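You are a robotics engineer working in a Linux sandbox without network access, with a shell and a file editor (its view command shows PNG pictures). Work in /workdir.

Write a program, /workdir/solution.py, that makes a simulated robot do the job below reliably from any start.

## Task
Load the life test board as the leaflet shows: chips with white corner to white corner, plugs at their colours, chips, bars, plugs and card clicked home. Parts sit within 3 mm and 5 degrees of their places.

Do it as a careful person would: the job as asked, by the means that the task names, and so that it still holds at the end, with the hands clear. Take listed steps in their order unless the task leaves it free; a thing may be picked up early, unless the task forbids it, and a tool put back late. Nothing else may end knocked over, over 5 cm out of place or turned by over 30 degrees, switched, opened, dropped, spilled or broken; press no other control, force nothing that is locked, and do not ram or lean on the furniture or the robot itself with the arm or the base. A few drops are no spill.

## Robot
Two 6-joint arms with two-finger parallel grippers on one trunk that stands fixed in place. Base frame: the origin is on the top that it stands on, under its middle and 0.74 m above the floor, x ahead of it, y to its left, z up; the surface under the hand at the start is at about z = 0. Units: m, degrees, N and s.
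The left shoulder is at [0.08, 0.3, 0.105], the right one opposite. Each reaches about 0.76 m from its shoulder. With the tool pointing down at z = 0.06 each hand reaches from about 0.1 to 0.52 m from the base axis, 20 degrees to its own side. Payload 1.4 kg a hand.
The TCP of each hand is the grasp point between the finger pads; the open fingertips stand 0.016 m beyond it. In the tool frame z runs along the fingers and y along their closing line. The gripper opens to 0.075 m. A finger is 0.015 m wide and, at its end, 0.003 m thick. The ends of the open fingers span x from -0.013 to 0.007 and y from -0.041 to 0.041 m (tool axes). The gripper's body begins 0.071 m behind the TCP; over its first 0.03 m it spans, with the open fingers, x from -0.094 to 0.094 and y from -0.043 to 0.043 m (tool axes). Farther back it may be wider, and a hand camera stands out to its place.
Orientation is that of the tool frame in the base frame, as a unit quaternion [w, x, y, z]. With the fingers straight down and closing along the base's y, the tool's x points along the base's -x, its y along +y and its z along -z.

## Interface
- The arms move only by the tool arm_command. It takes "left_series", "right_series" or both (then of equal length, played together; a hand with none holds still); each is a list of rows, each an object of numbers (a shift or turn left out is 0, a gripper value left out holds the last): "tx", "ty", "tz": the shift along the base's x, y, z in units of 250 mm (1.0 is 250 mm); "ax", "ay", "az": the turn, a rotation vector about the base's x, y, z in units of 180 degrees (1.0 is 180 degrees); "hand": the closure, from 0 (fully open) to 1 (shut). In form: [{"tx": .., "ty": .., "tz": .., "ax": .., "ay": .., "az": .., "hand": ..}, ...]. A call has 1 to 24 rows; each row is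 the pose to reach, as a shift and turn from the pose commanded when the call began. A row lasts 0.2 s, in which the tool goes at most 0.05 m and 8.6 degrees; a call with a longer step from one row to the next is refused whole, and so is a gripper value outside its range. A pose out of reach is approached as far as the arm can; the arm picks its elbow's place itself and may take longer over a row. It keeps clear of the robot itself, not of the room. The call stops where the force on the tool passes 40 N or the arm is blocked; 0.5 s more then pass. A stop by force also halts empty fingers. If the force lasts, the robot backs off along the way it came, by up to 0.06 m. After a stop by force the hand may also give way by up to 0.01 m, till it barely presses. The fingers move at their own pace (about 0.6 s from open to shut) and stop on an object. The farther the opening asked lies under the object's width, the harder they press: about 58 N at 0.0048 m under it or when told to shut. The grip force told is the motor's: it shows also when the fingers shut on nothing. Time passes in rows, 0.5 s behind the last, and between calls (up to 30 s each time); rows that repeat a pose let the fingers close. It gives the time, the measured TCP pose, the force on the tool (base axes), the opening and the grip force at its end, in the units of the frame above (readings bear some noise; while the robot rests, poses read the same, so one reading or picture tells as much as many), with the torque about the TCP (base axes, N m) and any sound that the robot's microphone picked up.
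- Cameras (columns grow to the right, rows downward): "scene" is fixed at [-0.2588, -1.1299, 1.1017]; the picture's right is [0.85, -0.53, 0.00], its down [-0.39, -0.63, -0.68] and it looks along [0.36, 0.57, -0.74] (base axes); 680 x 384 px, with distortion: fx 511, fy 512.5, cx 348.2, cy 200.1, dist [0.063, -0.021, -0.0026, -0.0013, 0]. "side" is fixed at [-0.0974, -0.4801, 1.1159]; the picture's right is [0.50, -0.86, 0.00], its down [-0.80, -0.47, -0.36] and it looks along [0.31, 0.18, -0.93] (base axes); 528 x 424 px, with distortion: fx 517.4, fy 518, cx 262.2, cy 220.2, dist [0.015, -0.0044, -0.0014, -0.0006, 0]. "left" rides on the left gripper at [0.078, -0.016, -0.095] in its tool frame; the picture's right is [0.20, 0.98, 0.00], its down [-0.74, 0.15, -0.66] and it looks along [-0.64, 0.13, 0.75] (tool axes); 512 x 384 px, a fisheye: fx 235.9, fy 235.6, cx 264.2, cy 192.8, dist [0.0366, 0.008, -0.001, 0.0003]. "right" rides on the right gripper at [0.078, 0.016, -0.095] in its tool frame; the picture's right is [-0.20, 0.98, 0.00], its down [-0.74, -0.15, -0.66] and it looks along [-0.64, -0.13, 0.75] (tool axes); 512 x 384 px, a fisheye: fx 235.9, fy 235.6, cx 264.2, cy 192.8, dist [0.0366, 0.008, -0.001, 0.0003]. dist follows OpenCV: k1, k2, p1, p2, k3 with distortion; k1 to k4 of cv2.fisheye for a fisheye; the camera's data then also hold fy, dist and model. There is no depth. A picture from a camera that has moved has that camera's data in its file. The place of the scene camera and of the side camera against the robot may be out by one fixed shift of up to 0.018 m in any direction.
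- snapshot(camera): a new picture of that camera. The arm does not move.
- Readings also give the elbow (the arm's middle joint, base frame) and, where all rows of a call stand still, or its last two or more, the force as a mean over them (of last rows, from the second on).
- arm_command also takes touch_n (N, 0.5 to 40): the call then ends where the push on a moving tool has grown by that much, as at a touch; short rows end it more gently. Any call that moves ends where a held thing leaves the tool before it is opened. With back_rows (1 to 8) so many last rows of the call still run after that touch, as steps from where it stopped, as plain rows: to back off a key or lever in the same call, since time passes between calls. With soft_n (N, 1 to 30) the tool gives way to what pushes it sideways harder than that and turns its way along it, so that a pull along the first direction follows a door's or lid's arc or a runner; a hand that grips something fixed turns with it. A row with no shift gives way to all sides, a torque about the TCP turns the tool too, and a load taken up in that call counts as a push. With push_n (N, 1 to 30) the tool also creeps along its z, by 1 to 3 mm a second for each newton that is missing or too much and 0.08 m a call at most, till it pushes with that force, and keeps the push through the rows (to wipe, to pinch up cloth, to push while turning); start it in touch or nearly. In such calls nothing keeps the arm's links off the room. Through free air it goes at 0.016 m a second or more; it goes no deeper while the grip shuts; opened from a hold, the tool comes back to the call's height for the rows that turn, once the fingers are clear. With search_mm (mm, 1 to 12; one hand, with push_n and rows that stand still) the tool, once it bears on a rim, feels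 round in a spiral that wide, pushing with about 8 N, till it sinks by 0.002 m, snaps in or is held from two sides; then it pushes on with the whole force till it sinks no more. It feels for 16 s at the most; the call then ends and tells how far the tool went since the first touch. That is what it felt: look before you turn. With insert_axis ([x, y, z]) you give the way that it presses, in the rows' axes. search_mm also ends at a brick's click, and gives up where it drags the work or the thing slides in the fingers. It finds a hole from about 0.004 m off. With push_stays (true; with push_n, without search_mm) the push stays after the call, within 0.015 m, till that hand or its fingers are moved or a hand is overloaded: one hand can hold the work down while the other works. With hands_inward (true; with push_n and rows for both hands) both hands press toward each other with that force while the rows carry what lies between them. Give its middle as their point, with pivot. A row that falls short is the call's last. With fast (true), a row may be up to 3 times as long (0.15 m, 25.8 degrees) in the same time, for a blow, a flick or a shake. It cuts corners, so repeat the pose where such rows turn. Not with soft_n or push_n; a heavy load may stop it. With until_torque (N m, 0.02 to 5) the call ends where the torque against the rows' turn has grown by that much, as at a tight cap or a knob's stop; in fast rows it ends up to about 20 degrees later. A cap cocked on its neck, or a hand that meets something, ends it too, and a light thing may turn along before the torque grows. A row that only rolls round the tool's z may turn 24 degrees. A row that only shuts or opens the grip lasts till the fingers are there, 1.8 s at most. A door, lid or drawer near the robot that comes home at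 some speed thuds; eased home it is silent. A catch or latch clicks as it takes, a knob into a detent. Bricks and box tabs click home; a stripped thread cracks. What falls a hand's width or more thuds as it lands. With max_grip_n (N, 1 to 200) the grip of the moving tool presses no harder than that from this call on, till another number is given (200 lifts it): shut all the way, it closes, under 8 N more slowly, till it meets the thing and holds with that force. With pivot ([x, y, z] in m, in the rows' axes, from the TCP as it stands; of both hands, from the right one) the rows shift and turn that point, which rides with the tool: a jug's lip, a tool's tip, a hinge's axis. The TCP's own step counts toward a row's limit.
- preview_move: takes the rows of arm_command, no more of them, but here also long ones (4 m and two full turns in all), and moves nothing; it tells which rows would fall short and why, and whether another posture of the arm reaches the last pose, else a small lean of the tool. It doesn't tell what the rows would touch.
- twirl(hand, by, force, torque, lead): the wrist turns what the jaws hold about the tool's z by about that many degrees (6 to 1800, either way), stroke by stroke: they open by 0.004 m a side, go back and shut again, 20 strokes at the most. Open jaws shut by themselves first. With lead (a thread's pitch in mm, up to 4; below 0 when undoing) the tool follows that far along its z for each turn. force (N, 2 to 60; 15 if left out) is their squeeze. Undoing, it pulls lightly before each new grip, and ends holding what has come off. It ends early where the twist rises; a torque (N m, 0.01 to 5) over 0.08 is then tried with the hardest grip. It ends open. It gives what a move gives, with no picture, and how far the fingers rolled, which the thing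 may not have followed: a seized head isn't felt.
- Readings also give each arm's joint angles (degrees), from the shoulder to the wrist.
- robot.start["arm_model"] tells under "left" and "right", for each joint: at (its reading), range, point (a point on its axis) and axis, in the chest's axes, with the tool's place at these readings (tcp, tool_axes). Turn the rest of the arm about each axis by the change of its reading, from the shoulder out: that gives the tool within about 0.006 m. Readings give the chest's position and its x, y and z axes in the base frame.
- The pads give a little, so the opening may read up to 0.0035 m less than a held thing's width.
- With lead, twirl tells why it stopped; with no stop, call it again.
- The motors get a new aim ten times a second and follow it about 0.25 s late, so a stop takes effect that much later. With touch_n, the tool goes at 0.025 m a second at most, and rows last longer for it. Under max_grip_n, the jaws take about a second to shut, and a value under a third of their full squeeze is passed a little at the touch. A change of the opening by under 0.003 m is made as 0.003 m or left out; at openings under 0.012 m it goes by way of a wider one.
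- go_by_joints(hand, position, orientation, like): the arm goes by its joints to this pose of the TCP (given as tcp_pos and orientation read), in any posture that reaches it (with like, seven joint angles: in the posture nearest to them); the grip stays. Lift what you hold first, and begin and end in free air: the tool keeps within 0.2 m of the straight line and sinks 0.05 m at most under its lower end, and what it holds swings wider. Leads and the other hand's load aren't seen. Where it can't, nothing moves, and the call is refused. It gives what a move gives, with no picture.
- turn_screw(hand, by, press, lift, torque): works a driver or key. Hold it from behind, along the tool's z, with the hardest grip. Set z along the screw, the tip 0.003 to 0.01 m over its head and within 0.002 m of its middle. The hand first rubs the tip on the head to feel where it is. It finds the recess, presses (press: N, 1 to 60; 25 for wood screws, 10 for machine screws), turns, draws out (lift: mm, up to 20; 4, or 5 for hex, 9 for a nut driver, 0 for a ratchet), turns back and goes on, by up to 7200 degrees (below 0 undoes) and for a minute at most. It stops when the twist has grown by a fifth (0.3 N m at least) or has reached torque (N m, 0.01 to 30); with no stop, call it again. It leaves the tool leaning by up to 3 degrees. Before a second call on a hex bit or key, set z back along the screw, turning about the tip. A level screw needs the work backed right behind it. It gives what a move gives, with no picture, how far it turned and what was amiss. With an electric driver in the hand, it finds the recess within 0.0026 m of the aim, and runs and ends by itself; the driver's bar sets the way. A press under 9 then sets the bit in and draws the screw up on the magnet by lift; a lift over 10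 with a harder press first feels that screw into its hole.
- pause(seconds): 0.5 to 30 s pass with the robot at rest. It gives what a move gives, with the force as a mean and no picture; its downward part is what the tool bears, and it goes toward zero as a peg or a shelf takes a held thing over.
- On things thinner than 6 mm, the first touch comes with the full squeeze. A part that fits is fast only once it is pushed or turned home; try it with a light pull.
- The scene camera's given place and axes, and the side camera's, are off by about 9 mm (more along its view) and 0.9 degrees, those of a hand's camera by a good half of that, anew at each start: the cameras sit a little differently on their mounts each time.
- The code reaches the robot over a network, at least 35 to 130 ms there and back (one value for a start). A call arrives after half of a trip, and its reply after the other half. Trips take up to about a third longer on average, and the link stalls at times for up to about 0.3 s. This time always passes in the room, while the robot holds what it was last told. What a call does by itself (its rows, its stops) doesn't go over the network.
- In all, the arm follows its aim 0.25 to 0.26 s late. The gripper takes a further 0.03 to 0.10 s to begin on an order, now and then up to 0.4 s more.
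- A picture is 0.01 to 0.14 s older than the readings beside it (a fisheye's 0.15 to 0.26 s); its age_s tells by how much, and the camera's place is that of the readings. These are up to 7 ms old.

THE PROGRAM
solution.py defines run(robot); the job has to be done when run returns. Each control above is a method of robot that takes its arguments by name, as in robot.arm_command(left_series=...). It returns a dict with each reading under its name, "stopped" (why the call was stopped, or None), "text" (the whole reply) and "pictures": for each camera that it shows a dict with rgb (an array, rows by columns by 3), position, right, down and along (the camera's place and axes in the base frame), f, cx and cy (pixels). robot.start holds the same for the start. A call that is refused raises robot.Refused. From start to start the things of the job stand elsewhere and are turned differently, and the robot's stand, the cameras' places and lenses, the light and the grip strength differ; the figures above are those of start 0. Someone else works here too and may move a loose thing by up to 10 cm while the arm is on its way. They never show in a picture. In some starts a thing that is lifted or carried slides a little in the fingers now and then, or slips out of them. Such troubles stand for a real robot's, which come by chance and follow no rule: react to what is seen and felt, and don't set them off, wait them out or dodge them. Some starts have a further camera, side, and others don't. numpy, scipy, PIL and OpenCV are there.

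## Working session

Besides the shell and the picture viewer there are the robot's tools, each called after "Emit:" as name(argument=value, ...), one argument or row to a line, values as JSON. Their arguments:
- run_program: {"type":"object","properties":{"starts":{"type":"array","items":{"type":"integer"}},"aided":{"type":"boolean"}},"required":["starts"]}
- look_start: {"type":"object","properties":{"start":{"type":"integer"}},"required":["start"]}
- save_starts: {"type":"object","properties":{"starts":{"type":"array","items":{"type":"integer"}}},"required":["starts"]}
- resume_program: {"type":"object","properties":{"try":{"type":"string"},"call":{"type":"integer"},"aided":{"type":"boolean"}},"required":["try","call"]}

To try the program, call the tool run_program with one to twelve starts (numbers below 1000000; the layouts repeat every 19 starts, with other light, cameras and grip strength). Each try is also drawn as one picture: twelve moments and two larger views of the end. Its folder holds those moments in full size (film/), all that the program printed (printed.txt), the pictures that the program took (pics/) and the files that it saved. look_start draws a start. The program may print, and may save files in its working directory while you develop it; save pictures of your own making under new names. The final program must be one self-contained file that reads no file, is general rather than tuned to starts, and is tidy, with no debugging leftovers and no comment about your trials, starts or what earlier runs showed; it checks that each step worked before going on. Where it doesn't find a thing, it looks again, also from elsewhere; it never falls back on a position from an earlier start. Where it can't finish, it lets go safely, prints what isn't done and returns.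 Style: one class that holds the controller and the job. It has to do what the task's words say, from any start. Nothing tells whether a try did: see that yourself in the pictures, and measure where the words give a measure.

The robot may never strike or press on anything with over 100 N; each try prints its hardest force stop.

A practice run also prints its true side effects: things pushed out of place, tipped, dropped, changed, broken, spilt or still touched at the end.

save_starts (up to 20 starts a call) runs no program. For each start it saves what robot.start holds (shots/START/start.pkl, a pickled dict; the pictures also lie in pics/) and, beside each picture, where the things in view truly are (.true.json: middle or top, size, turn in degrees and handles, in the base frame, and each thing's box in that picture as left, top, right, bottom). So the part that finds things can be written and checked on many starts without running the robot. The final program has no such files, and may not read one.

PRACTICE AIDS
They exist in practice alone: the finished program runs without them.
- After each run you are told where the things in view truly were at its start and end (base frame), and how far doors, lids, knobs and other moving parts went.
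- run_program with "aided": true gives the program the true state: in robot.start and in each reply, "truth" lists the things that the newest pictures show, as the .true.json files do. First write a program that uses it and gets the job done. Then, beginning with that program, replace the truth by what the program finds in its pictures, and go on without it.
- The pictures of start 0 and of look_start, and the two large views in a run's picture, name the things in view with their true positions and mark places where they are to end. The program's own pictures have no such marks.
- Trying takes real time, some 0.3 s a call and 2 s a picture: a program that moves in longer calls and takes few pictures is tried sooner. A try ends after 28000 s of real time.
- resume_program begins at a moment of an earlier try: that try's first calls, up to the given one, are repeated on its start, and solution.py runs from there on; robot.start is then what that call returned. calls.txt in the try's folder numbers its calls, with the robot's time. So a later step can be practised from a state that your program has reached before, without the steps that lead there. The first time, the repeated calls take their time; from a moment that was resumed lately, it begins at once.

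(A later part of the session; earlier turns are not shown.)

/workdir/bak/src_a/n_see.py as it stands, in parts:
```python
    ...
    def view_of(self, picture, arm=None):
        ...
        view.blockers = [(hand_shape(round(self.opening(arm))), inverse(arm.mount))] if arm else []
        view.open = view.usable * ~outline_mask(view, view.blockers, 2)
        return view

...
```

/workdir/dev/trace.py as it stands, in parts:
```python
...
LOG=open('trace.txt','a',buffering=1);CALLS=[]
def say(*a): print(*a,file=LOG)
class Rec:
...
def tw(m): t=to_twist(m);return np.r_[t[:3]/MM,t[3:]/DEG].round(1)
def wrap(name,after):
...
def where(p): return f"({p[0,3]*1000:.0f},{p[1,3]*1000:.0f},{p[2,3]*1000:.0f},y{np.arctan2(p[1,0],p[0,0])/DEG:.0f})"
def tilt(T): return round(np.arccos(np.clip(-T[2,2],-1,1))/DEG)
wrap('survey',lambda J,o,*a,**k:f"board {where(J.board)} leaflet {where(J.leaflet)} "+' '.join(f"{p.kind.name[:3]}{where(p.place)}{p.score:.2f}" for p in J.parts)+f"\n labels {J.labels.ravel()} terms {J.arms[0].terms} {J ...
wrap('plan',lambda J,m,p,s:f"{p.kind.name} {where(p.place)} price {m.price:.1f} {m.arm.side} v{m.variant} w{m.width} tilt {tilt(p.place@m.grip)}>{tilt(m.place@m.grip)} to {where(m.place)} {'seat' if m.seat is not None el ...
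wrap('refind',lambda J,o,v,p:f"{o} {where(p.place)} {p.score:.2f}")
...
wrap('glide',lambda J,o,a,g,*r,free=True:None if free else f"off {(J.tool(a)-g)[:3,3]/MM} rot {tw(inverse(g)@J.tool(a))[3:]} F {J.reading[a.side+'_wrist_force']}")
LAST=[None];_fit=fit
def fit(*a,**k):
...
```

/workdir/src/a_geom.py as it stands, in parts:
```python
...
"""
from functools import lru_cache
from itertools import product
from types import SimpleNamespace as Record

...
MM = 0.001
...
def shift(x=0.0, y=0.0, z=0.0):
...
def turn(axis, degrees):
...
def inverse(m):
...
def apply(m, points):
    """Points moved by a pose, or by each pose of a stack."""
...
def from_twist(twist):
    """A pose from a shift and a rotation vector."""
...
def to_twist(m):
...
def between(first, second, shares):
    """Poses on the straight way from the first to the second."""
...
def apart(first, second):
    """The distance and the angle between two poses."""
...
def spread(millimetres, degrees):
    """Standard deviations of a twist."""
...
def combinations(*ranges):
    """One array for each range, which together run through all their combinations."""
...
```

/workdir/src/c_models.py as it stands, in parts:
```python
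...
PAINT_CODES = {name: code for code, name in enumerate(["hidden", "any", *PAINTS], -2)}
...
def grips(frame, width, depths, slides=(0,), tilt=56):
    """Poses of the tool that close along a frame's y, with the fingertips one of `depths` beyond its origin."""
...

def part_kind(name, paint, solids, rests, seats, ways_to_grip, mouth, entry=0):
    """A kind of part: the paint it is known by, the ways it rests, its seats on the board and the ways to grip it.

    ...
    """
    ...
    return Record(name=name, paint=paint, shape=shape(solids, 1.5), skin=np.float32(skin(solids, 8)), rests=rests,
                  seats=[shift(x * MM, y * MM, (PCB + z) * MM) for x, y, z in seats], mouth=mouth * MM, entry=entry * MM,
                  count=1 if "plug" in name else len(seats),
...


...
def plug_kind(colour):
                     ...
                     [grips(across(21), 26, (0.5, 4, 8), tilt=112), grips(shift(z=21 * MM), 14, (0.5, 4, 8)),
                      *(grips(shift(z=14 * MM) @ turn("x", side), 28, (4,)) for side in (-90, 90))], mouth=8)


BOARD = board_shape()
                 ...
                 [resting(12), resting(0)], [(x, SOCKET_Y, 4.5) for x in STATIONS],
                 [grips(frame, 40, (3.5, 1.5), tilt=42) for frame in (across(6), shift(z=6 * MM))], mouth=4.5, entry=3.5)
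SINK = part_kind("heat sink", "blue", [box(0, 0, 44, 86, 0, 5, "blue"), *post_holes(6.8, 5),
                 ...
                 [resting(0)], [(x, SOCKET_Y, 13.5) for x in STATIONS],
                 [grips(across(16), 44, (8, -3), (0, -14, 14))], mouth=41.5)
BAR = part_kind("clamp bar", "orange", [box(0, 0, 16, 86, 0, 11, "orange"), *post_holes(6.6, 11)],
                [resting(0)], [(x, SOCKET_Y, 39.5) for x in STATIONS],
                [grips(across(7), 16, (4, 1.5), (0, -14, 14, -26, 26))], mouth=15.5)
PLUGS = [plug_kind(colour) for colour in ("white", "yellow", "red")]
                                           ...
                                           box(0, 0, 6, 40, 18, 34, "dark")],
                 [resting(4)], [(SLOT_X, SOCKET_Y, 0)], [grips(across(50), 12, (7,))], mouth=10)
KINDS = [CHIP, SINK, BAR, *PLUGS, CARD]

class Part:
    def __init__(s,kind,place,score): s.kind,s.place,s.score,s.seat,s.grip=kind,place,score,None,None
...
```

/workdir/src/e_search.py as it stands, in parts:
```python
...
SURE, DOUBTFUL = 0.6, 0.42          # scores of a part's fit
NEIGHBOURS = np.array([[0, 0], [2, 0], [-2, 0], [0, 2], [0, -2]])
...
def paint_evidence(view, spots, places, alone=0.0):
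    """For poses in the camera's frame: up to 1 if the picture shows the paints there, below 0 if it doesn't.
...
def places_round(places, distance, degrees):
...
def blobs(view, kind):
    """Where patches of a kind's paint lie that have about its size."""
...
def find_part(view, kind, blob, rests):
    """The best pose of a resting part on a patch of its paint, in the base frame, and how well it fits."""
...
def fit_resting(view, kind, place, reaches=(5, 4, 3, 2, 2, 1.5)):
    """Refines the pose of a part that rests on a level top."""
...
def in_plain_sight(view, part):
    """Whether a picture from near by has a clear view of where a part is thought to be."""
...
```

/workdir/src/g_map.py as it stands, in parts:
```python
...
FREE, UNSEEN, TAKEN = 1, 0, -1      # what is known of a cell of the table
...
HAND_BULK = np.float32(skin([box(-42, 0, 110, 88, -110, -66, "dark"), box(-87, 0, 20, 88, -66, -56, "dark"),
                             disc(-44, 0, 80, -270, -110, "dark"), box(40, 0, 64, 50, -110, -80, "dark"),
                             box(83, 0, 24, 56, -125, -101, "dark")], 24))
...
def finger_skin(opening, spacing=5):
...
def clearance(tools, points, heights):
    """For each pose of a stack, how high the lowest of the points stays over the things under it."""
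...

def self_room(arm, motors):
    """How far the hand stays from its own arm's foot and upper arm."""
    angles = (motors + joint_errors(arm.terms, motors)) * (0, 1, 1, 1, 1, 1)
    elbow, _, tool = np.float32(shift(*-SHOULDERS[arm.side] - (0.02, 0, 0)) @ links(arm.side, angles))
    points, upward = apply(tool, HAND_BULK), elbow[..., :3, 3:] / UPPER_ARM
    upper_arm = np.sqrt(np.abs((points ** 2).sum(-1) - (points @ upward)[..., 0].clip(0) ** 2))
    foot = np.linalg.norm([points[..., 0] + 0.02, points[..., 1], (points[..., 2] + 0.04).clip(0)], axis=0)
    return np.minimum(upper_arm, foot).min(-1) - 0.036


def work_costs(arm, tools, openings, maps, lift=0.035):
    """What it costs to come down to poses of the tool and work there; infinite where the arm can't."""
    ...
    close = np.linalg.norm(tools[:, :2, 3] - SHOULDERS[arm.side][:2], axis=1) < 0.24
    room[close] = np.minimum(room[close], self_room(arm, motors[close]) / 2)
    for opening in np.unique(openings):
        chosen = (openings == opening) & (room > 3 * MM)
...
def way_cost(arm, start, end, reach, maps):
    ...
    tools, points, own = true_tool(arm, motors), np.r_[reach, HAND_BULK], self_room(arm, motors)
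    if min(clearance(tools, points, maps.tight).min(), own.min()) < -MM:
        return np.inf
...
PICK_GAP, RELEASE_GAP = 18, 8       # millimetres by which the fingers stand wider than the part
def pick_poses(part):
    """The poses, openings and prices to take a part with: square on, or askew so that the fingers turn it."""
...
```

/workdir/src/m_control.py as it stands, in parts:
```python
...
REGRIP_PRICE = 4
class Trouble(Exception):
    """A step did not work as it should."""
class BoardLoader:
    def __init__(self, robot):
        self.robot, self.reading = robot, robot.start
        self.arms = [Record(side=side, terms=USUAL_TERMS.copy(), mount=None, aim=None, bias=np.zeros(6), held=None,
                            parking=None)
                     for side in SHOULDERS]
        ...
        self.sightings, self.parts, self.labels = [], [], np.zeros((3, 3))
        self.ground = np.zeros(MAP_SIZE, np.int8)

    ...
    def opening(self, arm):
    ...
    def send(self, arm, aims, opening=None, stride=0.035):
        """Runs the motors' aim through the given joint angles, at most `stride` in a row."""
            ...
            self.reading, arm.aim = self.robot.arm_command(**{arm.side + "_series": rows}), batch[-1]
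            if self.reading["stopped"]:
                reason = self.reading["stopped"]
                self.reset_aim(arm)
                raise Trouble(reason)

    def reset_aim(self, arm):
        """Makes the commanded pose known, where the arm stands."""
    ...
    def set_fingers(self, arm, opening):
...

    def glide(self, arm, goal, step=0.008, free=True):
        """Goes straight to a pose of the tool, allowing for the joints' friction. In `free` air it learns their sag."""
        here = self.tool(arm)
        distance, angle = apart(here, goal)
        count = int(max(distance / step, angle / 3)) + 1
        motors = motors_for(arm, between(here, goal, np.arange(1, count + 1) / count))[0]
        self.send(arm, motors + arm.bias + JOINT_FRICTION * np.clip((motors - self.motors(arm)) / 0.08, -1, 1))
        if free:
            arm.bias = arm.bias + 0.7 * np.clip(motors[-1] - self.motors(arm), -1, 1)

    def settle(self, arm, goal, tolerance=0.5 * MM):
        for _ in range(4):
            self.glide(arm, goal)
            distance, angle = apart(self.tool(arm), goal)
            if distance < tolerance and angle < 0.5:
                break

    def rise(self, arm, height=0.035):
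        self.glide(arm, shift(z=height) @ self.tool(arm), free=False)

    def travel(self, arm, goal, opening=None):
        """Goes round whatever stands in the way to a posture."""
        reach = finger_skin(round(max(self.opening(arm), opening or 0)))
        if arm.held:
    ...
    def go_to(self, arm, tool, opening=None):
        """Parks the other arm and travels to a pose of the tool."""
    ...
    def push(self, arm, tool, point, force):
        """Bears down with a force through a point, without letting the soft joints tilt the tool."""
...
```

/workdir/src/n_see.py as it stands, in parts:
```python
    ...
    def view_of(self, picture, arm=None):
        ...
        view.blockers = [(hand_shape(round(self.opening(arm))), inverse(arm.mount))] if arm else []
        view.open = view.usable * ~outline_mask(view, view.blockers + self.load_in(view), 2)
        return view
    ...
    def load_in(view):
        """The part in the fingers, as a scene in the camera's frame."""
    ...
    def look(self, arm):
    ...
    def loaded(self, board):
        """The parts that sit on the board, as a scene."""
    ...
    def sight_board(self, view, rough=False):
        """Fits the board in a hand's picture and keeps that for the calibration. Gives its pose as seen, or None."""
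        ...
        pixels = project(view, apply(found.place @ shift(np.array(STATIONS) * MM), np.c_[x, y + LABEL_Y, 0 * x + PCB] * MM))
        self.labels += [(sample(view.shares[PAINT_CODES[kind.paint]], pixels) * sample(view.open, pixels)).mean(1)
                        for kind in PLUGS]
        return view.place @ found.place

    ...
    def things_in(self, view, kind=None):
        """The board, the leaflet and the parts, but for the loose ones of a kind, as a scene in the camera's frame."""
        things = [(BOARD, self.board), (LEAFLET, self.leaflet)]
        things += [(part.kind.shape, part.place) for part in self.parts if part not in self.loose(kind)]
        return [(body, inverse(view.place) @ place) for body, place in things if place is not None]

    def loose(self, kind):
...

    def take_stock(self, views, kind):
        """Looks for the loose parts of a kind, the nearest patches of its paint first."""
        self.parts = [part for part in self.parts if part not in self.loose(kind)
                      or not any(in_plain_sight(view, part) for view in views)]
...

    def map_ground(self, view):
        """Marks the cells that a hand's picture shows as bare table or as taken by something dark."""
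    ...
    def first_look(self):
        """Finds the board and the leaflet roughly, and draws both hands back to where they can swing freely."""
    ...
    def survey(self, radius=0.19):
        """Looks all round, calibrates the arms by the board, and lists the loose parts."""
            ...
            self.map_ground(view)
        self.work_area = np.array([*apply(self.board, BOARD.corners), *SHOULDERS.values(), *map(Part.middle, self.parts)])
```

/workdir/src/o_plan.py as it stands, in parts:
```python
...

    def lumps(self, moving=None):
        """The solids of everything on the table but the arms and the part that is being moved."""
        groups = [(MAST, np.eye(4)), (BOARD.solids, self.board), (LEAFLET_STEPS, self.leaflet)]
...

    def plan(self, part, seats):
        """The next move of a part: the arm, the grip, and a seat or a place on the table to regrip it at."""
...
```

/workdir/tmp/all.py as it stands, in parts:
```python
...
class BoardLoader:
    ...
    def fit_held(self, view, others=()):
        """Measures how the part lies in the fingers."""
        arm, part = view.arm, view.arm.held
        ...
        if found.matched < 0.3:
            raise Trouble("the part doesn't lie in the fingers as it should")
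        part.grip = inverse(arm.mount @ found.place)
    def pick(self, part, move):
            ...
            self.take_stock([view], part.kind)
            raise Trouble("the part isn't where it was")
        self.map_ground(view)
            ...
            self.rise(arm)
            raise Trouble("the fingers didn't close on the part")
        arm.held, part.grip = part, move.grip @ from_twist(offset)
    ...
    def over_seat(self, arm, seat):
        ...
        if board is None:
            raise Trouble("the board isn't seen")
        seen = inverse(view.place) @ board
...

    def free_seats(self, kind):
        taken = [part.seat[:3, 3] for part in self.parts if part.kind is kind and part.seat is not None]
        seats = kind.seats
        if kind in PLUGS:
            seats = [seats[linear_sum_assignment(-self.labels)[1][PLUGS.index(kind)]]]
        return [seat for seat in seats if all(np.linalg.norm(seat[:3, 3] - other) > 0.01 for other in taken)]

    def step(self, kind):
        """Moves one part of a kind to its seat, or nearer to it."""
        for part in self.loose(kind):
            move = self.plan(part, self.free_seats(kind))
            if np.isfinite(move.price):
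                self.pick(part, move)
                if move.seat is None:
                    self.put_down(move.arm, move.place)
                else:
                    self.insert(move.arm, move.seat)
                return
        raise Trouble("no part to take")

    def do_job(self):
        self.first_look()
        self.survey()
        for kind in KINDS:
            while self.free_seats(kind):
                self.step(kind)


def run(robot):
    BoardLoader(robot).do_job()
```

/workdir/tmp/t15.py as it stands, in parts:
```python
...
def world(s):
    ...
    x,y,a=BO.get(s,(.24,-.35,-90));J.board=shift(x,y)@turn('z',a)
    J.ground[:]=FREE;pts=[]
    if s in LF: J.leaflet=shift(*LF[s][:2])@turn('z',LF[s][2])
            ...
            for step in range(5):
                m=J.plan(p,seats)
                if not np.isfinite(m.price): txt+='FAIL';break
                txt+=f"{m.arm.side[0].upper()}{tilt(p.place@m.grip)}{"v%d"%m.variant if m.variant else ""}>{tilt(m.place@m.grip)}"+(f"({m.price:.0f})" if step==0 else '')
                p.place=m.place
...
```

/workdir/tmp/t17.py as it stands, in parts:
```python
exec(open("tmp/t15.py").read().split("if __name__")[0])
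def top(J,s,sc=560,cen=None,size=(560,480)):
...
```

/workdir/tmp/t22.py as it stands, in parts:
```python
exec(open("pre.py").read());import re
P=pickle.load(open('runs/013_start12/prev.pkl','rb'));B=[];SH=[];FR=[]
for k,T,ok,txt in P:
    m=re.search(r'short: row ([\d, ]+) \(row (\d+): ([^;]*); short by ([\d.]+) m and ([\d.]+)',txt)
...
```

View /workdir/tmp/v.png

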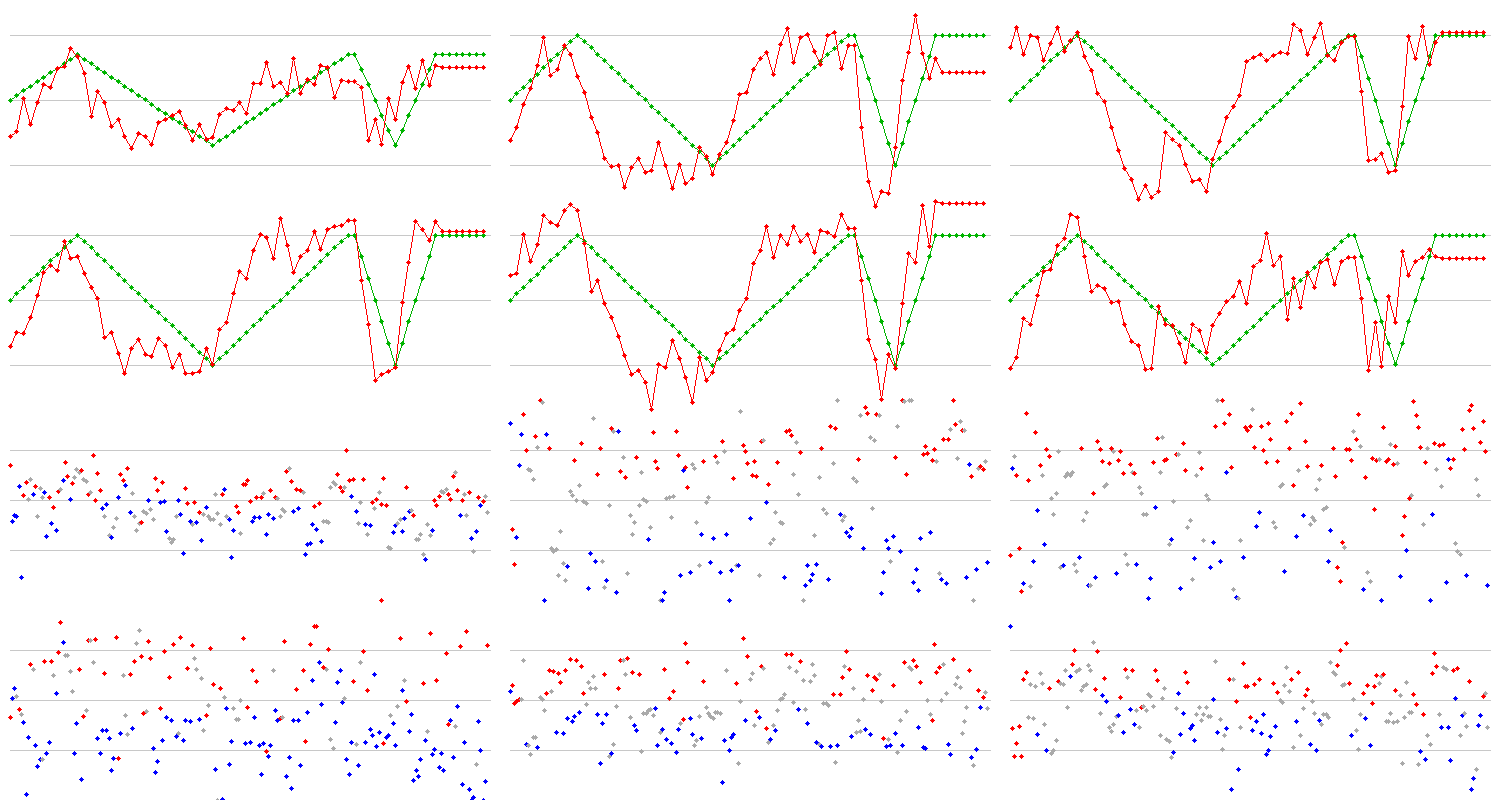

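```bash
cd /workdir && python - <<'E'
p='src/g_map.py';s=open(p).read()
a=s.index('def self_room');b=s.index('def work_costs')
s=s[:a]+'''def self_room(arm, motors):
    """How far the hand stays from the zone ahead of its own upper arm that the robot keeps it out of."""
    elbow, _, tool = links(arm.side, motors)
    upper_arm = elbow @ turn("y", 90 - motors[..., 2]) @ shift(0.059, 0, -UPPER_ARM - 0.088)
    x, y, z = apply(np.float32(inverse(upper_arm) @ tool), np.r_[HAND_BULK, finger_skin(40, 12)]).T
    return np.sqrt(x.clip(0) ** 2 + y ** 2 + z.clip(None, 0) ** 2).min(0) - 0.012


'''+s[b:]
s=s.replace('''< 0.24
    room[close] = np.minimum(room[close], self_room(arm, motors[close]) / 2)''','''< 0.28
    room[close] = np.minimum(room[close], self_room(arm, motors[close]) / 2)''')
s=s.replace('''    if min(clearance(tools, points, maps.tight).min(), own.min()) < -MM:''','''    if min(clearance(tools, points, maps.tight).min(), own.min()) < -2 * MM:''')
open(p,'w').write(s)

p='src/c_models.py';s=open(p).read()
s=s.replace("grips(frame, 40, (3.5, 1.5), tilt=42)","grips(frame, 40, (2.5,), tilt=42)").replace("mouth=4.5, entry=3.5)","mouth=4.5, clicks=1, entry=2.5)")
s=s.replace("ways_to_grip, mouth, entry=0","ways_to_grip, mouth, clicks, entry=0").replace("mouth=8)","mouth=8, clicks=1)").replace("mouth=41.5)","mouth=41.5, clicks=0)").replace("mouth=15.5)","mouth=15.5, clicks=2)").replace("mouth=10)","mouth=10, clicks=1)")
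s=s.replace("mouth=mouth * MM,","mouth=mouth * MM, clicks=clicks,")
a=s.index('class Part:');s=s[:a]+'''def middle_of(part):
    return apply(part.place, part.kind.shape.middle)


'''
open(p,'w').write(s)

p='src/e_search.py';s=open(p).read()
open(p,'w').write(s)

p='src/m_control.py';s=open(p).read()
s=s.replace("held=None,\n                            parking=None)","held=None,\n                            parking=None, friction=JOINT_FRICTION)")
s=s.replace("        self.ground = np.zeros","        self.clicks = self.setbacks = 0\n        self.chance = np.random.default_rng(0)\n        self.ground = np.zeros")
s=s.replace('''            if self.reading["stopped"]:
                reason = self.reading["stopped"]
                self.reset_aim(arm)
                raise Trouble(reason)
''','''            self.clicks += len(re.findall("snap|click", self.reading.get("heard", "")))
            short = re.search(rf"out of reach[^(]*\\b{len(rows)} \\(", self.reading["text"])
            reason = self.reading["stopped"] or short and "a pose is out of reach"
            if reason:
                self.reset_aim(arm)
                raise Trouble(reason)
''')
a=s.index('    def glide(');b=s.index('    def travel(')
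s=s[:a]+'''    def glide(self, arm, goal, step=0.008, free=True):
        """Goes straight to a pose of the tool, allowing for the joints' friction and sag. In `free` air it learns both."""
        here, before = self.tool(arm), self.motors(arm)
        distance, angle = apart(here, goal)
        count = int(max(distance / step, angle / 3)) + 1
        motors = motors_for(arm, between(here, goal, np.arange(1, count + 1) / count))[0]
        ways = np.clip((motors - before) / 0.12, -1, 1)
        self.send(arm, motors + arm.bias + arm.friction * ways)
        if free:
            miss = np.clip(motors[-1] - self.motors(arm), -0.6, 0.6)
            arm.bias = arm.bias + 0.5 * miss
            arm.friction = np.clip(arm.friction + 0.12 * miss * ways[-1], 0.05, 0.9)

    def lower(self, arm, goal, *heights):
        """Comes down over a pose in stages, of which each one makes up for the miss of the last."""
        for height in heights:
            self.glide(arm, shift(z=height * MM) @ goal)

    def rise(self, arm, height=0.035):
        goals = shift(z=height * np.array([1, 0.7, 0.4, 0.2])) @ self.tool(arm)
        self.glide(arm, goals[np.argmax(motors_for(arm, goals)[1] > 0.5)], free=False)

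'''+s[b:]
open(p,'w').write(s)
p='src/a_geom.py';s=open(p).read()
s=s.replace("from functools import lru_cache\nfrom itertools import product\n","import re\nfrom functools import lru_cache\n")
open(p,'w').write(s)

p='src/n_see.py';s=open(p).read()
s=s.replace("view.blockers + self.load_in(view), 2)","view.blockers, 2)")
s=s.replace('''        self.labels += [(sample(view.shares[PAINT_CODES[kind.paint]], pixels) * sample(view.open, pixels)).mean(1)
                        for kind in PLUGS]
''','''        if not self.loaded(place) + self.load_in(view):
            self.labels += [sample(view.shares[PAINT_CODES[kind.paint]] * view.open, pixels).mean(1) for kind in PLUGS]
''')
s=s.replace("for part in self.parts if part not in self.loose(kind)]\n        return [(body, inverse(view.place) @ place) for body, place in things if place is not None]",
"for part in self.others(kind)]\n        return [(body, inverse(view.place) @ place) for body, place in things if place is not None] + self.load_in(view)")
s=s.replace('''    def take_stock(''','''    def others(self, kind):
        return [part for part in self.parts if part.kind is not kind or part.seat is not None]

    def take_stock(''')
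a=s.index('        self.parts = [part for part in self.parts if part not in');b=s.index('    def map_ground')
s=s[:a]+'''        parts = [part for part in self.loose(kind) if not any(in_plain_sight(view, part) for view in views)]
        wanted, patches = len(self.free_seats(kind)), [(blob, view) for view in views for blob in blobs(view, kind)]
        for blob, view in sorted(patches, key=lambda patch: patch[0].distance):
            sure = [(kind.shape, inverse(view.place) @ part.place) for part in parts if part.score > SURE]
            depth = cast(self.things_in(view, kind) + sure, rays_of(view, blob.pixel + NEIGHBOURS)).depth.min()
            found = len(sure) < wanted and depth > blob.distance + 0.015 and find_part(view, kind, blob, kind.rests)
            if found and found.score > DOUBTFUL:
                score = found.score - max(0, blob.distance - 0.3) / 3
                parts.append(Record(kind=kind, place=found.place, score=score, seat=None))
        kept = []
        for part in sorted(parts, key=lambda part: -part.score):
            if all(np.linalg.norm(middle_of(part) - middle_of(other)) > 0.025 for other in kept):
                kept.append(part)
        self.parts = self.others(kind) + kept[:wanted]

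'''+s[b:]
s=s.replace("Part.middle","middle_of")
open(p,'w').write(s)

p='src/o_plan.py';s=open(p).read()
s=s.replace('''    def lumps(self, moving=None):
        """The solids of everything on the table but the arms and the part that is being moved."""''','''    def lumps(self, moving=None):
        """The solids of everything on the table but the arms and a part that is about to be moved."""''')
a=s.index('    def plan(')
s=s[:a]+'''    def free_seats(self, kind):
        taken = [part.seat[:3, 3] for part in self.parts if part.kind is kind and part.seat is not None]
        seats = kind.seats
        if kind.name.endswith("plug"):
            seats = [seats[linear_sum_assignment(-self.labels)[1][[plug.name for plug in PLUGS].index(kind.name)]]]
        return [seat for seat in seats if all(np.linalg.norm(seat[:3, 3] - other) > 0.01 for other in taken)]

    def plan(self, part):
        """The next move of a loose or held part: the arm, the grip, and a seat or a place to regrip it at."""
        kind, maps = part.kind, [self.maps(arm, part) for arm in self.arms]
        tools, widths, held = kind.grips, kind.widths, [arm.held is part for arm in self.arms]

        def costs(poses, openings):
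            prices = np.array([work_costs(arm, poses, openings, its) for arm, its in zip(self.arms, maps)])
            return prices + self.setbacks * self.chance.random(prices.shape)

        if any(held):
            tools, widths, starts = np.r_[tools, [part.grip]], np.r_[widths, part.width], None
            picks = np.full((2, 1, len(tools)), np.inf)
            picks[held, 0, -1] = 0
        else:
            starts, openings, prices = pick_poses(part)
            variants = costs(starts, openings) + prices
            picks = variants.min(1, keepdims=True)
        seats = (np.array(self.free_seats(kind))[:, None] @ kind.twins).reshape(-1, 4, 4)
        seated = 2 * costs(self.board @ shift(z=kind.entry) @ seats[:, None] @ tools, widths + RELEASE_GAP)
        if any(held) and part.failures > 1:
            seated[..., -1] = np.inf
        onward, spots = seated, self.free_places(part) if (picks + seated).min() > REGRIP_PRICE else []
        if len(spots):
            holds = costs(np.float32(spots[:, None]) @ np.float32(tools), widths + PICK_GAP)
            detours = REGRIP_PRICE + 2 * np.linalg.norm(spots[:, :3, 3] - (part.place + self.board)[:3, 3] / 2, axis=1)
            for _ in range(2):
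                ways = (holds + onward.min(1, keepdims=True))[..., :len(kind.grips)] + kind.prices
                onward = np.concatenate([seated, holds + (ways.min((0, 2)) + detours)[:, None]], 1)
        total = picks + onward
        side, goal, grip = np.unravel_index(total.argmin(), total.shape)
        move = Record(price=total.min(), arm=self.arms[side], grip=tools[grip], width=widths[grip],
                      seat=seats[goal] if goal < len(seats) else None,
                      place=self.board @ seats[goal] if goal < len(seats) else spots[goal - len(seats)])
        if starts is not None:
            variant = variants[side, :, grip].argmin()
            move.start, move.opening = inverse(part.place) @ starts[variant, grip], openings[variant, grip]
        return move

'''
open(p,'w').write(s)
p='tmp/t15.py';s=open(p).read()
s=s.replace('{"v%d"%m.variant if m.variant else ""}','{"s" if apart(m.start,m.grip)[1]>5 else ""}').replace("J.plan(p,seats)","J.plan(p)").replace("J.ground[:]=FREE;","J.ground[:]=FREE;J.labels=np.eye(3)[::-1];")
open(p,'w').write(s)
E
cat > src/p_job.py <<'E'
    # ------------------------------------------------------------ handling

    def refind(self, view, part):
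        """Corrects a loose part's place by a close picture, and gives how far that moved its farthest corner."""
        back, kind, middle = inverse(view.place), part.kind, shift(*middle_of(part))
        places = places_round(middle, 0.008, 10) @ inverse(middle) @ part.place
        spots = surface_spots(view, kind.shape, back @ part.place, view.blockers, 300)
        fits = [fit_resting(view, kind, places[paint_evidence(view, spots, back @ places).argmax()], (7, 5, 4, 3, 2, 2, 1.5))]
        fits[0].score += 0.03
        fits += [find_part(view, kind, blob, kind.rests) for blob in blobs(view, kind)
                 if not part.seen_close and np.linalg.norm(blob.spot - middle[:3, 3]) < 0.03]
        found = max(filter(None, fits), key=lambda found: found.score)
        if found.score < DOUBTFUL:
            self.parts = [other for other in self.parts if other is not part]
            self.take_stock([view], kind)
            raise Trouble("the part isn't where it was")
        moves = np.linalg.norm(apply(found.place @ kind.twins, kind.skin) - apply(part.place, kind.skin), axis=-1).max(1)
        part.place, part.score, part.seen_close = found.place @ kind.twins[moves.argmin()], found.score, True
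        return moves.min()

    def fit_held(self, view, others=()):
        """Measures how the part lies in the fingers."""
        arm, part = view.arm, view.arm.held
        closing = np.abs(part.grip[:3, 1]) > 0.7
        sigma = spread(np.where(closing, 0.5, 2), np.where(closing, 5, 1))
        place, prior = inverse(part.grip @ arm.mount), inverse(part.first_grip @ arm.mount)
        found = fit(view, part.kind.shape, place, sigma, others, prior=prior)
        if found.matched < 0.55:
            x, z, angle = combinations(*[np.linspace(-1, 1, 7)] * 3)
            places = inverse(part.grip @ shift(0.012 * x, 0, 0.012 * z) @ turn("y", 24 * angle) @ arm.mount)
            scores = paint_evidence(view, surface_spots(view, part.kind.shape, place, view.blockers), places)
            fits = [fit(view, part.kind.shape, place, 2 * sigma, others) for place in places[np.argsort(-scores)[:5]]]
            slid = max(fits, key=lambda other: other.matched * other.count)
            if slid.matched * slid.count > 1.3 * found.matched * found.count:
                found, part.first_grip = slid, inverse(arm.mount @ slid.place)
        if found.matched < 0.3:
            raise Trouble("the part doesn't lie in the fingers as it should")
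        part.grip = inverse(arm.mount @ found.place)

    def pick(self, part, move):
        arm = move.arm
        self.go_to(arm, shift(z=0.035) @ part.place @ move.start, move.opening)
        view, part.seen_close = self.look(arm), False
        moved = self.refind(view, part)
        self.map_ground(view)
        if moved > 0.012 or np.isinf(work_costs(arm, (part.place @ move.start)[None], move.opening - 4, self.maps(arm, part), 0)):
            raise Trouble("the part needs another grip")
        self.lower(arm, part.place @ move.start, 26, 18)
        if self.refind(self.look(arm), part) > 0.006:
            raise Trouble("the part has moved")
        self.lower(arm, part.place @ move.start, 11, 5)
        self.glide(arm, part.place @ move.start, 0.005, free=False)
        arm.source = self.tool(arm)
        self.set_fingers(arm, 0)
        if not -5 < self.opening(arm) - move.width < 3:
            self.set_fingers(arm, move.opening)
            raise Trouble("the fingers didn't close on the part")
        offset = to_twist(inverse(part.place @ move.start) @ arm.source) * (1, 0, 1, 0, 1, 0)
        arm.held, part.width, part.failures = part, move.width, 0
        part.first_grip = part.grip = move.grip @ from_twist(offset)
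        self.rise(arm)
        self.fit_held(self.look(arm))

    def release(self, arm, gap):
        part, arm.held = arm.held, None
        part.place = self.tool(arm) @ inverse(part.grip)
        self.set_fingers(arm, part.width + gap)

    def put_down(self, arm, place):
        part = arm.held
        self.go_to(arm, shift(z=0.025) @ place @ part.grip)
        self.fit_held(self.look(arm))
        self.lower(arm, place @ part.grip, 14, 6)
        self.glide(arm, shift(z=-0.004) @ place @ part.grip, 0.003, free=False)
        self.release(arm, PICK_GAP)
        part.place = place
        self.rise(arm)

    def see_board(self, arm):
        """A new picture, and the board's pose in its camera's frame."""
        view = self.look(arm)
        for rough in (False, True):
            board = self.sight_board(view, rough)
            if board is not None:
                return view, inverse(view.place) @ board
        raise Trouble("the board isn't seen")

    def over_seat(self, arm, seat):
        """Where a picture shows the seat, and the held part's pose in the seat's frame."""
        view, board = self.see_board(arm)
        self.fit_held(view, [(BOARD, board)] + self.loaded(board))
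        return view.place @ board @ seat, inverse(arm.held.grip @ arm.mount @ board @ seat)

    def enter(self, arm, seat):
        """Lines the held part up with its seat and lets it into its guides, anew while it lands on their rim."""
        part, mouth = arm.held, arm.held.kind.mouth
        self.go_to(arm, shift(z=mouth + 0.022) @ self.board @ seat @ part.grip)
        goal = self.over_seat(arm, seat)[0]
        self.lower(arm, goal @ shift(z=mouth) @ part.grip, 15, 9)
        for _ in range(10):
            goal = self.over_seat(arm, seat)[0]
            self.lower(arm, goal @ shift(z=mouth) @ part.grip, 5, 2.5)
            self.glide(arm, goal @ shift(z=mouth - 0.005) @ part.grip, 0.002, free=False)
            goal, offset = self.over_seat(arm, seat)
            if foot_height(part.kind, offset) < mouth - 1.3 * MM:
                return goal
            self.glide(arm, goal @ shift(z=mouth + 0.009) @ part.grip, free=False)
        raise Trouble("the part doesn't enter its seat")

    def press(self, arm, point, clicks):
        """Pushes down through a point, harder and harder till so many clicks have been heard."""
        tool = self.tool(arm)
        for force in (10, 18, 25, 31, 36):
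            if self.clicks < clicks:
                self.push(arm, tool, point, force)
        self.push(arm, tool, point, 0)

    def insert(self, arm, seat):
        part, kind, self.clicks = arm.held, arm.held.kind, 0
        goal = self.enter(arm, seat)
        self.glide(arm, goal @ shift(z=-0.002) @ part.grip, 0.004, free=False)
        goal, offset = self.over_seat(arm, seat)
        if not kind.entry:
            self.press(arm, goal[:3, 3], kind.clicks)
            self.over_seat(arm, seat)
        self.release(arm, RELEASE_GAP)
        part.seat, part.place = seat, self.board @ seat
        self.rise(arm)
        if self.clicks < kind.clicks:
            self.press_home(arm, part)
        self.check_seated(arm, part)

    def check_seated(self, arm, part):
        """The pose in its seat's frame that a new picture shows a part in, and where it shows that seat."""
        view, board = self.see_board(arm)
        others = [(BOARD, board)] + [(other.kind.shape, board @ other.seat) for other in self.parts
                                     if other.seat is not None and other is not part]
        found = fit(view, part.kind.shape, board @ part.seat, spread((1, 1, 3), 3), others)
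        return view.place @ board @ part.seat, inverse(board @ part.seat) @ found.place

    def press_home(self, arm, part):
        """Presses a part that sits in its seat with the shut fingers."""
        top = shift(z=part.kind.skin[:, 2].max())
        yaw, pitch = combinations(np.arange(0, 360, 15), np.arange(-35, 36, 7))
        tips = top @ turn("z", yaw) @ turn("y", 180 - pitch) @ shift(-MM, 0, -0.016)
        costs = work_costs(arm, shift(z=0.006) @ part.place @ tips, 6, self.maps(arm))
        if np.isinf(costs.min()):
            raise Trouble("no way to press the part")
        tip = tips[costs.argmin()]
        self.go_to(arm, shift(z=0.03) @ part.place @ tip, 0)
        goal = self.check_seated(arm, part)[0]
        self.lower(arm, goal @ tip, 18, 8)
        self.glide(arm, goal @ tip, 0.003, free=False)
        self.press(arm, (goal @ top)[:3, 3], part.kind.clicks)
        self.rise(arm)

    # ------------------------------------------------------------ the job

    def holder(self):
        return next((arm for arm in self.arms if arm.held), None)

    def step(self, kind):
        """Picks a part of a kind up, or brings the held one to its seat or nearer to it."""
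        arm = self.holder()
        for part in [arm.held] if arm else self.loose(kind):
            move = self.plan(part)
            if np.isinf(move.price):
                continue
            if not arm:
                return self.pick(part, move)
            if move.seat is None:
                return self.put_down(arm, move.place)
            return self.insert(arm, move.seat)
        if arm:
            return self.put_down(arm, arm.source @ inverse(arm.held.grip))
        self.survey()
        self.setbacks += 1

    def recover(self):
        """Draws the hands up after trouble, and forgets a part that has left the fingers."""
        self.setbacks += 1
        for arm in self.arms:
            part = arm.held
            if part:
                part.failures += 1
                if self.opening(arm) < part.width - 6:
                    arm.held, self.parts = None, [other for other in self.parts if other is not part]
            if self.tool(arm)[2, 3] < 0.11:
                self.rise(arm, 0.025)

    def do_job(self):
        self.first_look()
        self.survey()
        for kind in KINDS:
            while self.free_seats(kind) and self.setbacks < 6:
                left = len(self.free_seats(kind))
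                try:
                    self.step(kind)
                except Trouble:
                    self.recover()
                self.setbacks *= len(self.free_seats(kind)) == left
            self.setbacks = 0
            if self.holder():
                break


E
cat >> src/c_models.py <<'E'
def foot_height(kind, offset):
    """How high the highest corner of a part's foot stands over its seat."""
    corners = kind.shape.corners
    return apply(offset, corners[corners[:, 2] == 0])[:, 2].max()


E
python - <<'E'
p='dev/trace.py';s=open(p).read()
a=s.index("wrap('plan'");b=s.index("LAST=[None]")
s=s[:a]+'''wrap('plan',lambda J,m,p:f"{p.kind.name} {where(p.place)} price {m.price:.1f} {m.arm.side} "+('held' if m.arm.held else f"skew{apart(m.start,m.grip)[1]:.0f} open{m.opening:.0f}")+f" w{m.width} tilt {tilt(p.place@m.grip)}>{tilt(m.place@m.grip)} to {where(m.place)} {'seat' if m.seat is not None else 'spot'}")
wrap('refind',lambda J,o,v,p:f"moved {o/MM:.1f} {where(p.place)} {p.score:.2f}")
wrap('fit_held',lambda J,o,v,*a:f"{tw(v.arm.held.first_grip@inverse(v.arm.held.grip))} w{J.opening(v.arm):.1f} m{LAST[0].matched:.2f}")
wrap('over_seat',lambda J,o,a,s:f"{tw(o[1])} m{LAST[0].matched:.2f}")
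wrap('check_seated',lambda J,o,a,p:f"{p.kind.name} {tw(o[1])} m{LAST[0].matched:.2f} clicks {J.clicks}")
wrap('push',lambda J,o,a,t,p,f:f"{f}N off {((J.tool(a)-t)[:3,3]/MM).round(1)} F {J.reading[a.side+'_wrist_force']}")
wrap('glide',lambda J,o,a,g,*r,free=True:f"{'free' if free else 'touch'} off {((J.tool(a)-g)[:3,3]/MM).round(1)} rot {tw(inverse(g)@J.tool(a))[3:]} F {J.reading[a.side+'_wrist_force']}")
_rec=BoardLoader.recover
def recover(self):
    e=sys.exc_info();say(f'#{self.robot.n} TROUBLE',repr(e[1])[:200],'<',' '.join(f.name for f in traceback.extract_tb(e[2]) if f.name!='g'));_rec(self)
BoardLoader.recover=recover
'''+s[b:]
s=s.replace("def say(*a): print(*a,file=LOG)","def say(*a): print(re.sub(' +',' ',' '.join(map(str,a))).replace('[ ','[').replace(' ]',']'),file=LOG)")
open(p,'w').write(s)
E
./mk.sh dev/trace.py; (python tmp/t15.py 0 2 6 10 > tmp/o1.txt 2>&1 &  python tmp/t15.py 11 12 13 15 > tmp/o2.txt 2>&1; wait); cat tmp/o1.txt tmp/o2.txt
```

```text
0 ch:R0>0(1) ch:R0>0(2) ch:R0>0(2) he:R0>0(2) he:R14>14(5) he:R0>0(2) cl:R21>21(3) cl:R0>0(2) cl:R0>0(2) wh:R0>0(18)R49>41R0>0 ye:R0>0(21)R49>41R14>14 re:R49>41(16)R14>14 pa:R7>7(1) [31s]
2 ch:R0>0(1) ch:R0>0(2) ch:R0>0(2) he:R0>0(1) he:L7>7(7)R0>0 he:R21>21(6) cl:R7>7(1) cl:R7>7(3) cl:R14>14(5) wh:R35>55(13)R0>0 ye:R14>14(22)R49>41R14>14 re:R49>41(16)R14>14 pa:R7>7(1) [27s]
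6 ch:L0>0(2) ch:L0>0(2) ch:R21>21(8)R0>0 he:L0>0(1) he:L7>7(2) he:R7>7(1) cl:R0>0(1) cl:R14>14(2) cl:R7>7(2) wh:R14>14(17)L49>41 ye:R49>41(15)R0>0 re:R0>0(19)R49>41R0>0 pa:R0>0(1) [18s]
10 ch:R0>0(1) ch:R0>0(2) ch:L0>0(8)R0>0 he:R7>7(1) he:R7>7(2) he:R7>7(4) cl:R7>7(1) cl:R0>0(1) cl:R0>0(2) wh:R35>55(17)R14>14 ye:FAIL re:R35>55(12) pa:R0>0(2) [16s]
11 ch:L0>0(1) ch:L0>0(2) ch:FAIL he:L0>0(1) he:L0>0(2) he:L14>14(5) cl:L0>0(1) cl:L48s>48(20)L0>0 cl:L14>14(7) wh:R0>0(17)R49>41 ye:L35>55(16)L7>7 re:FAIL pa:L0>0(1) [14s]
12 ch:L0>0(1) ch:L0s>0(7) ch:L7>7(8)R0>0 he:L7>7(1) he:R7>7(1) he:L7>7(2) cl:R0>0(1) cl:R0>0(2) cl:R7>7(2) wh:FAIL ye:L49>41(14)R0>0 re:R0>0(19)R49>41R0>0 pa:R0>0(1) [18s]
13 ch:L0>0(6)R0>0 ch:R0>0(2) ch:L14>14(8)R0>0 he:L7>7(3) he:R0>0(2) he:R0>0(2) cl:R7>7(1) cl:R0>0(2) cl:R7>7(3) wh:R14>14(5) ye:R0>0(19)L49>41R0>0 re:R0>0(1) pa:R0>0(2) [10s]
15 ch:L0>0(1) ch:L0>0(2) ch:FAIL he:L0>0(1) he:L0>0(2) he:L14>14(5) cl:L0>0(3) cl:L7>7(2) cl:R0>0(9)L7>7 wh:L0>0(16)R49>41 ye:L0>0(20)R49>41L7>7 re:FAIL pa:L7>7(1) [25s]
```

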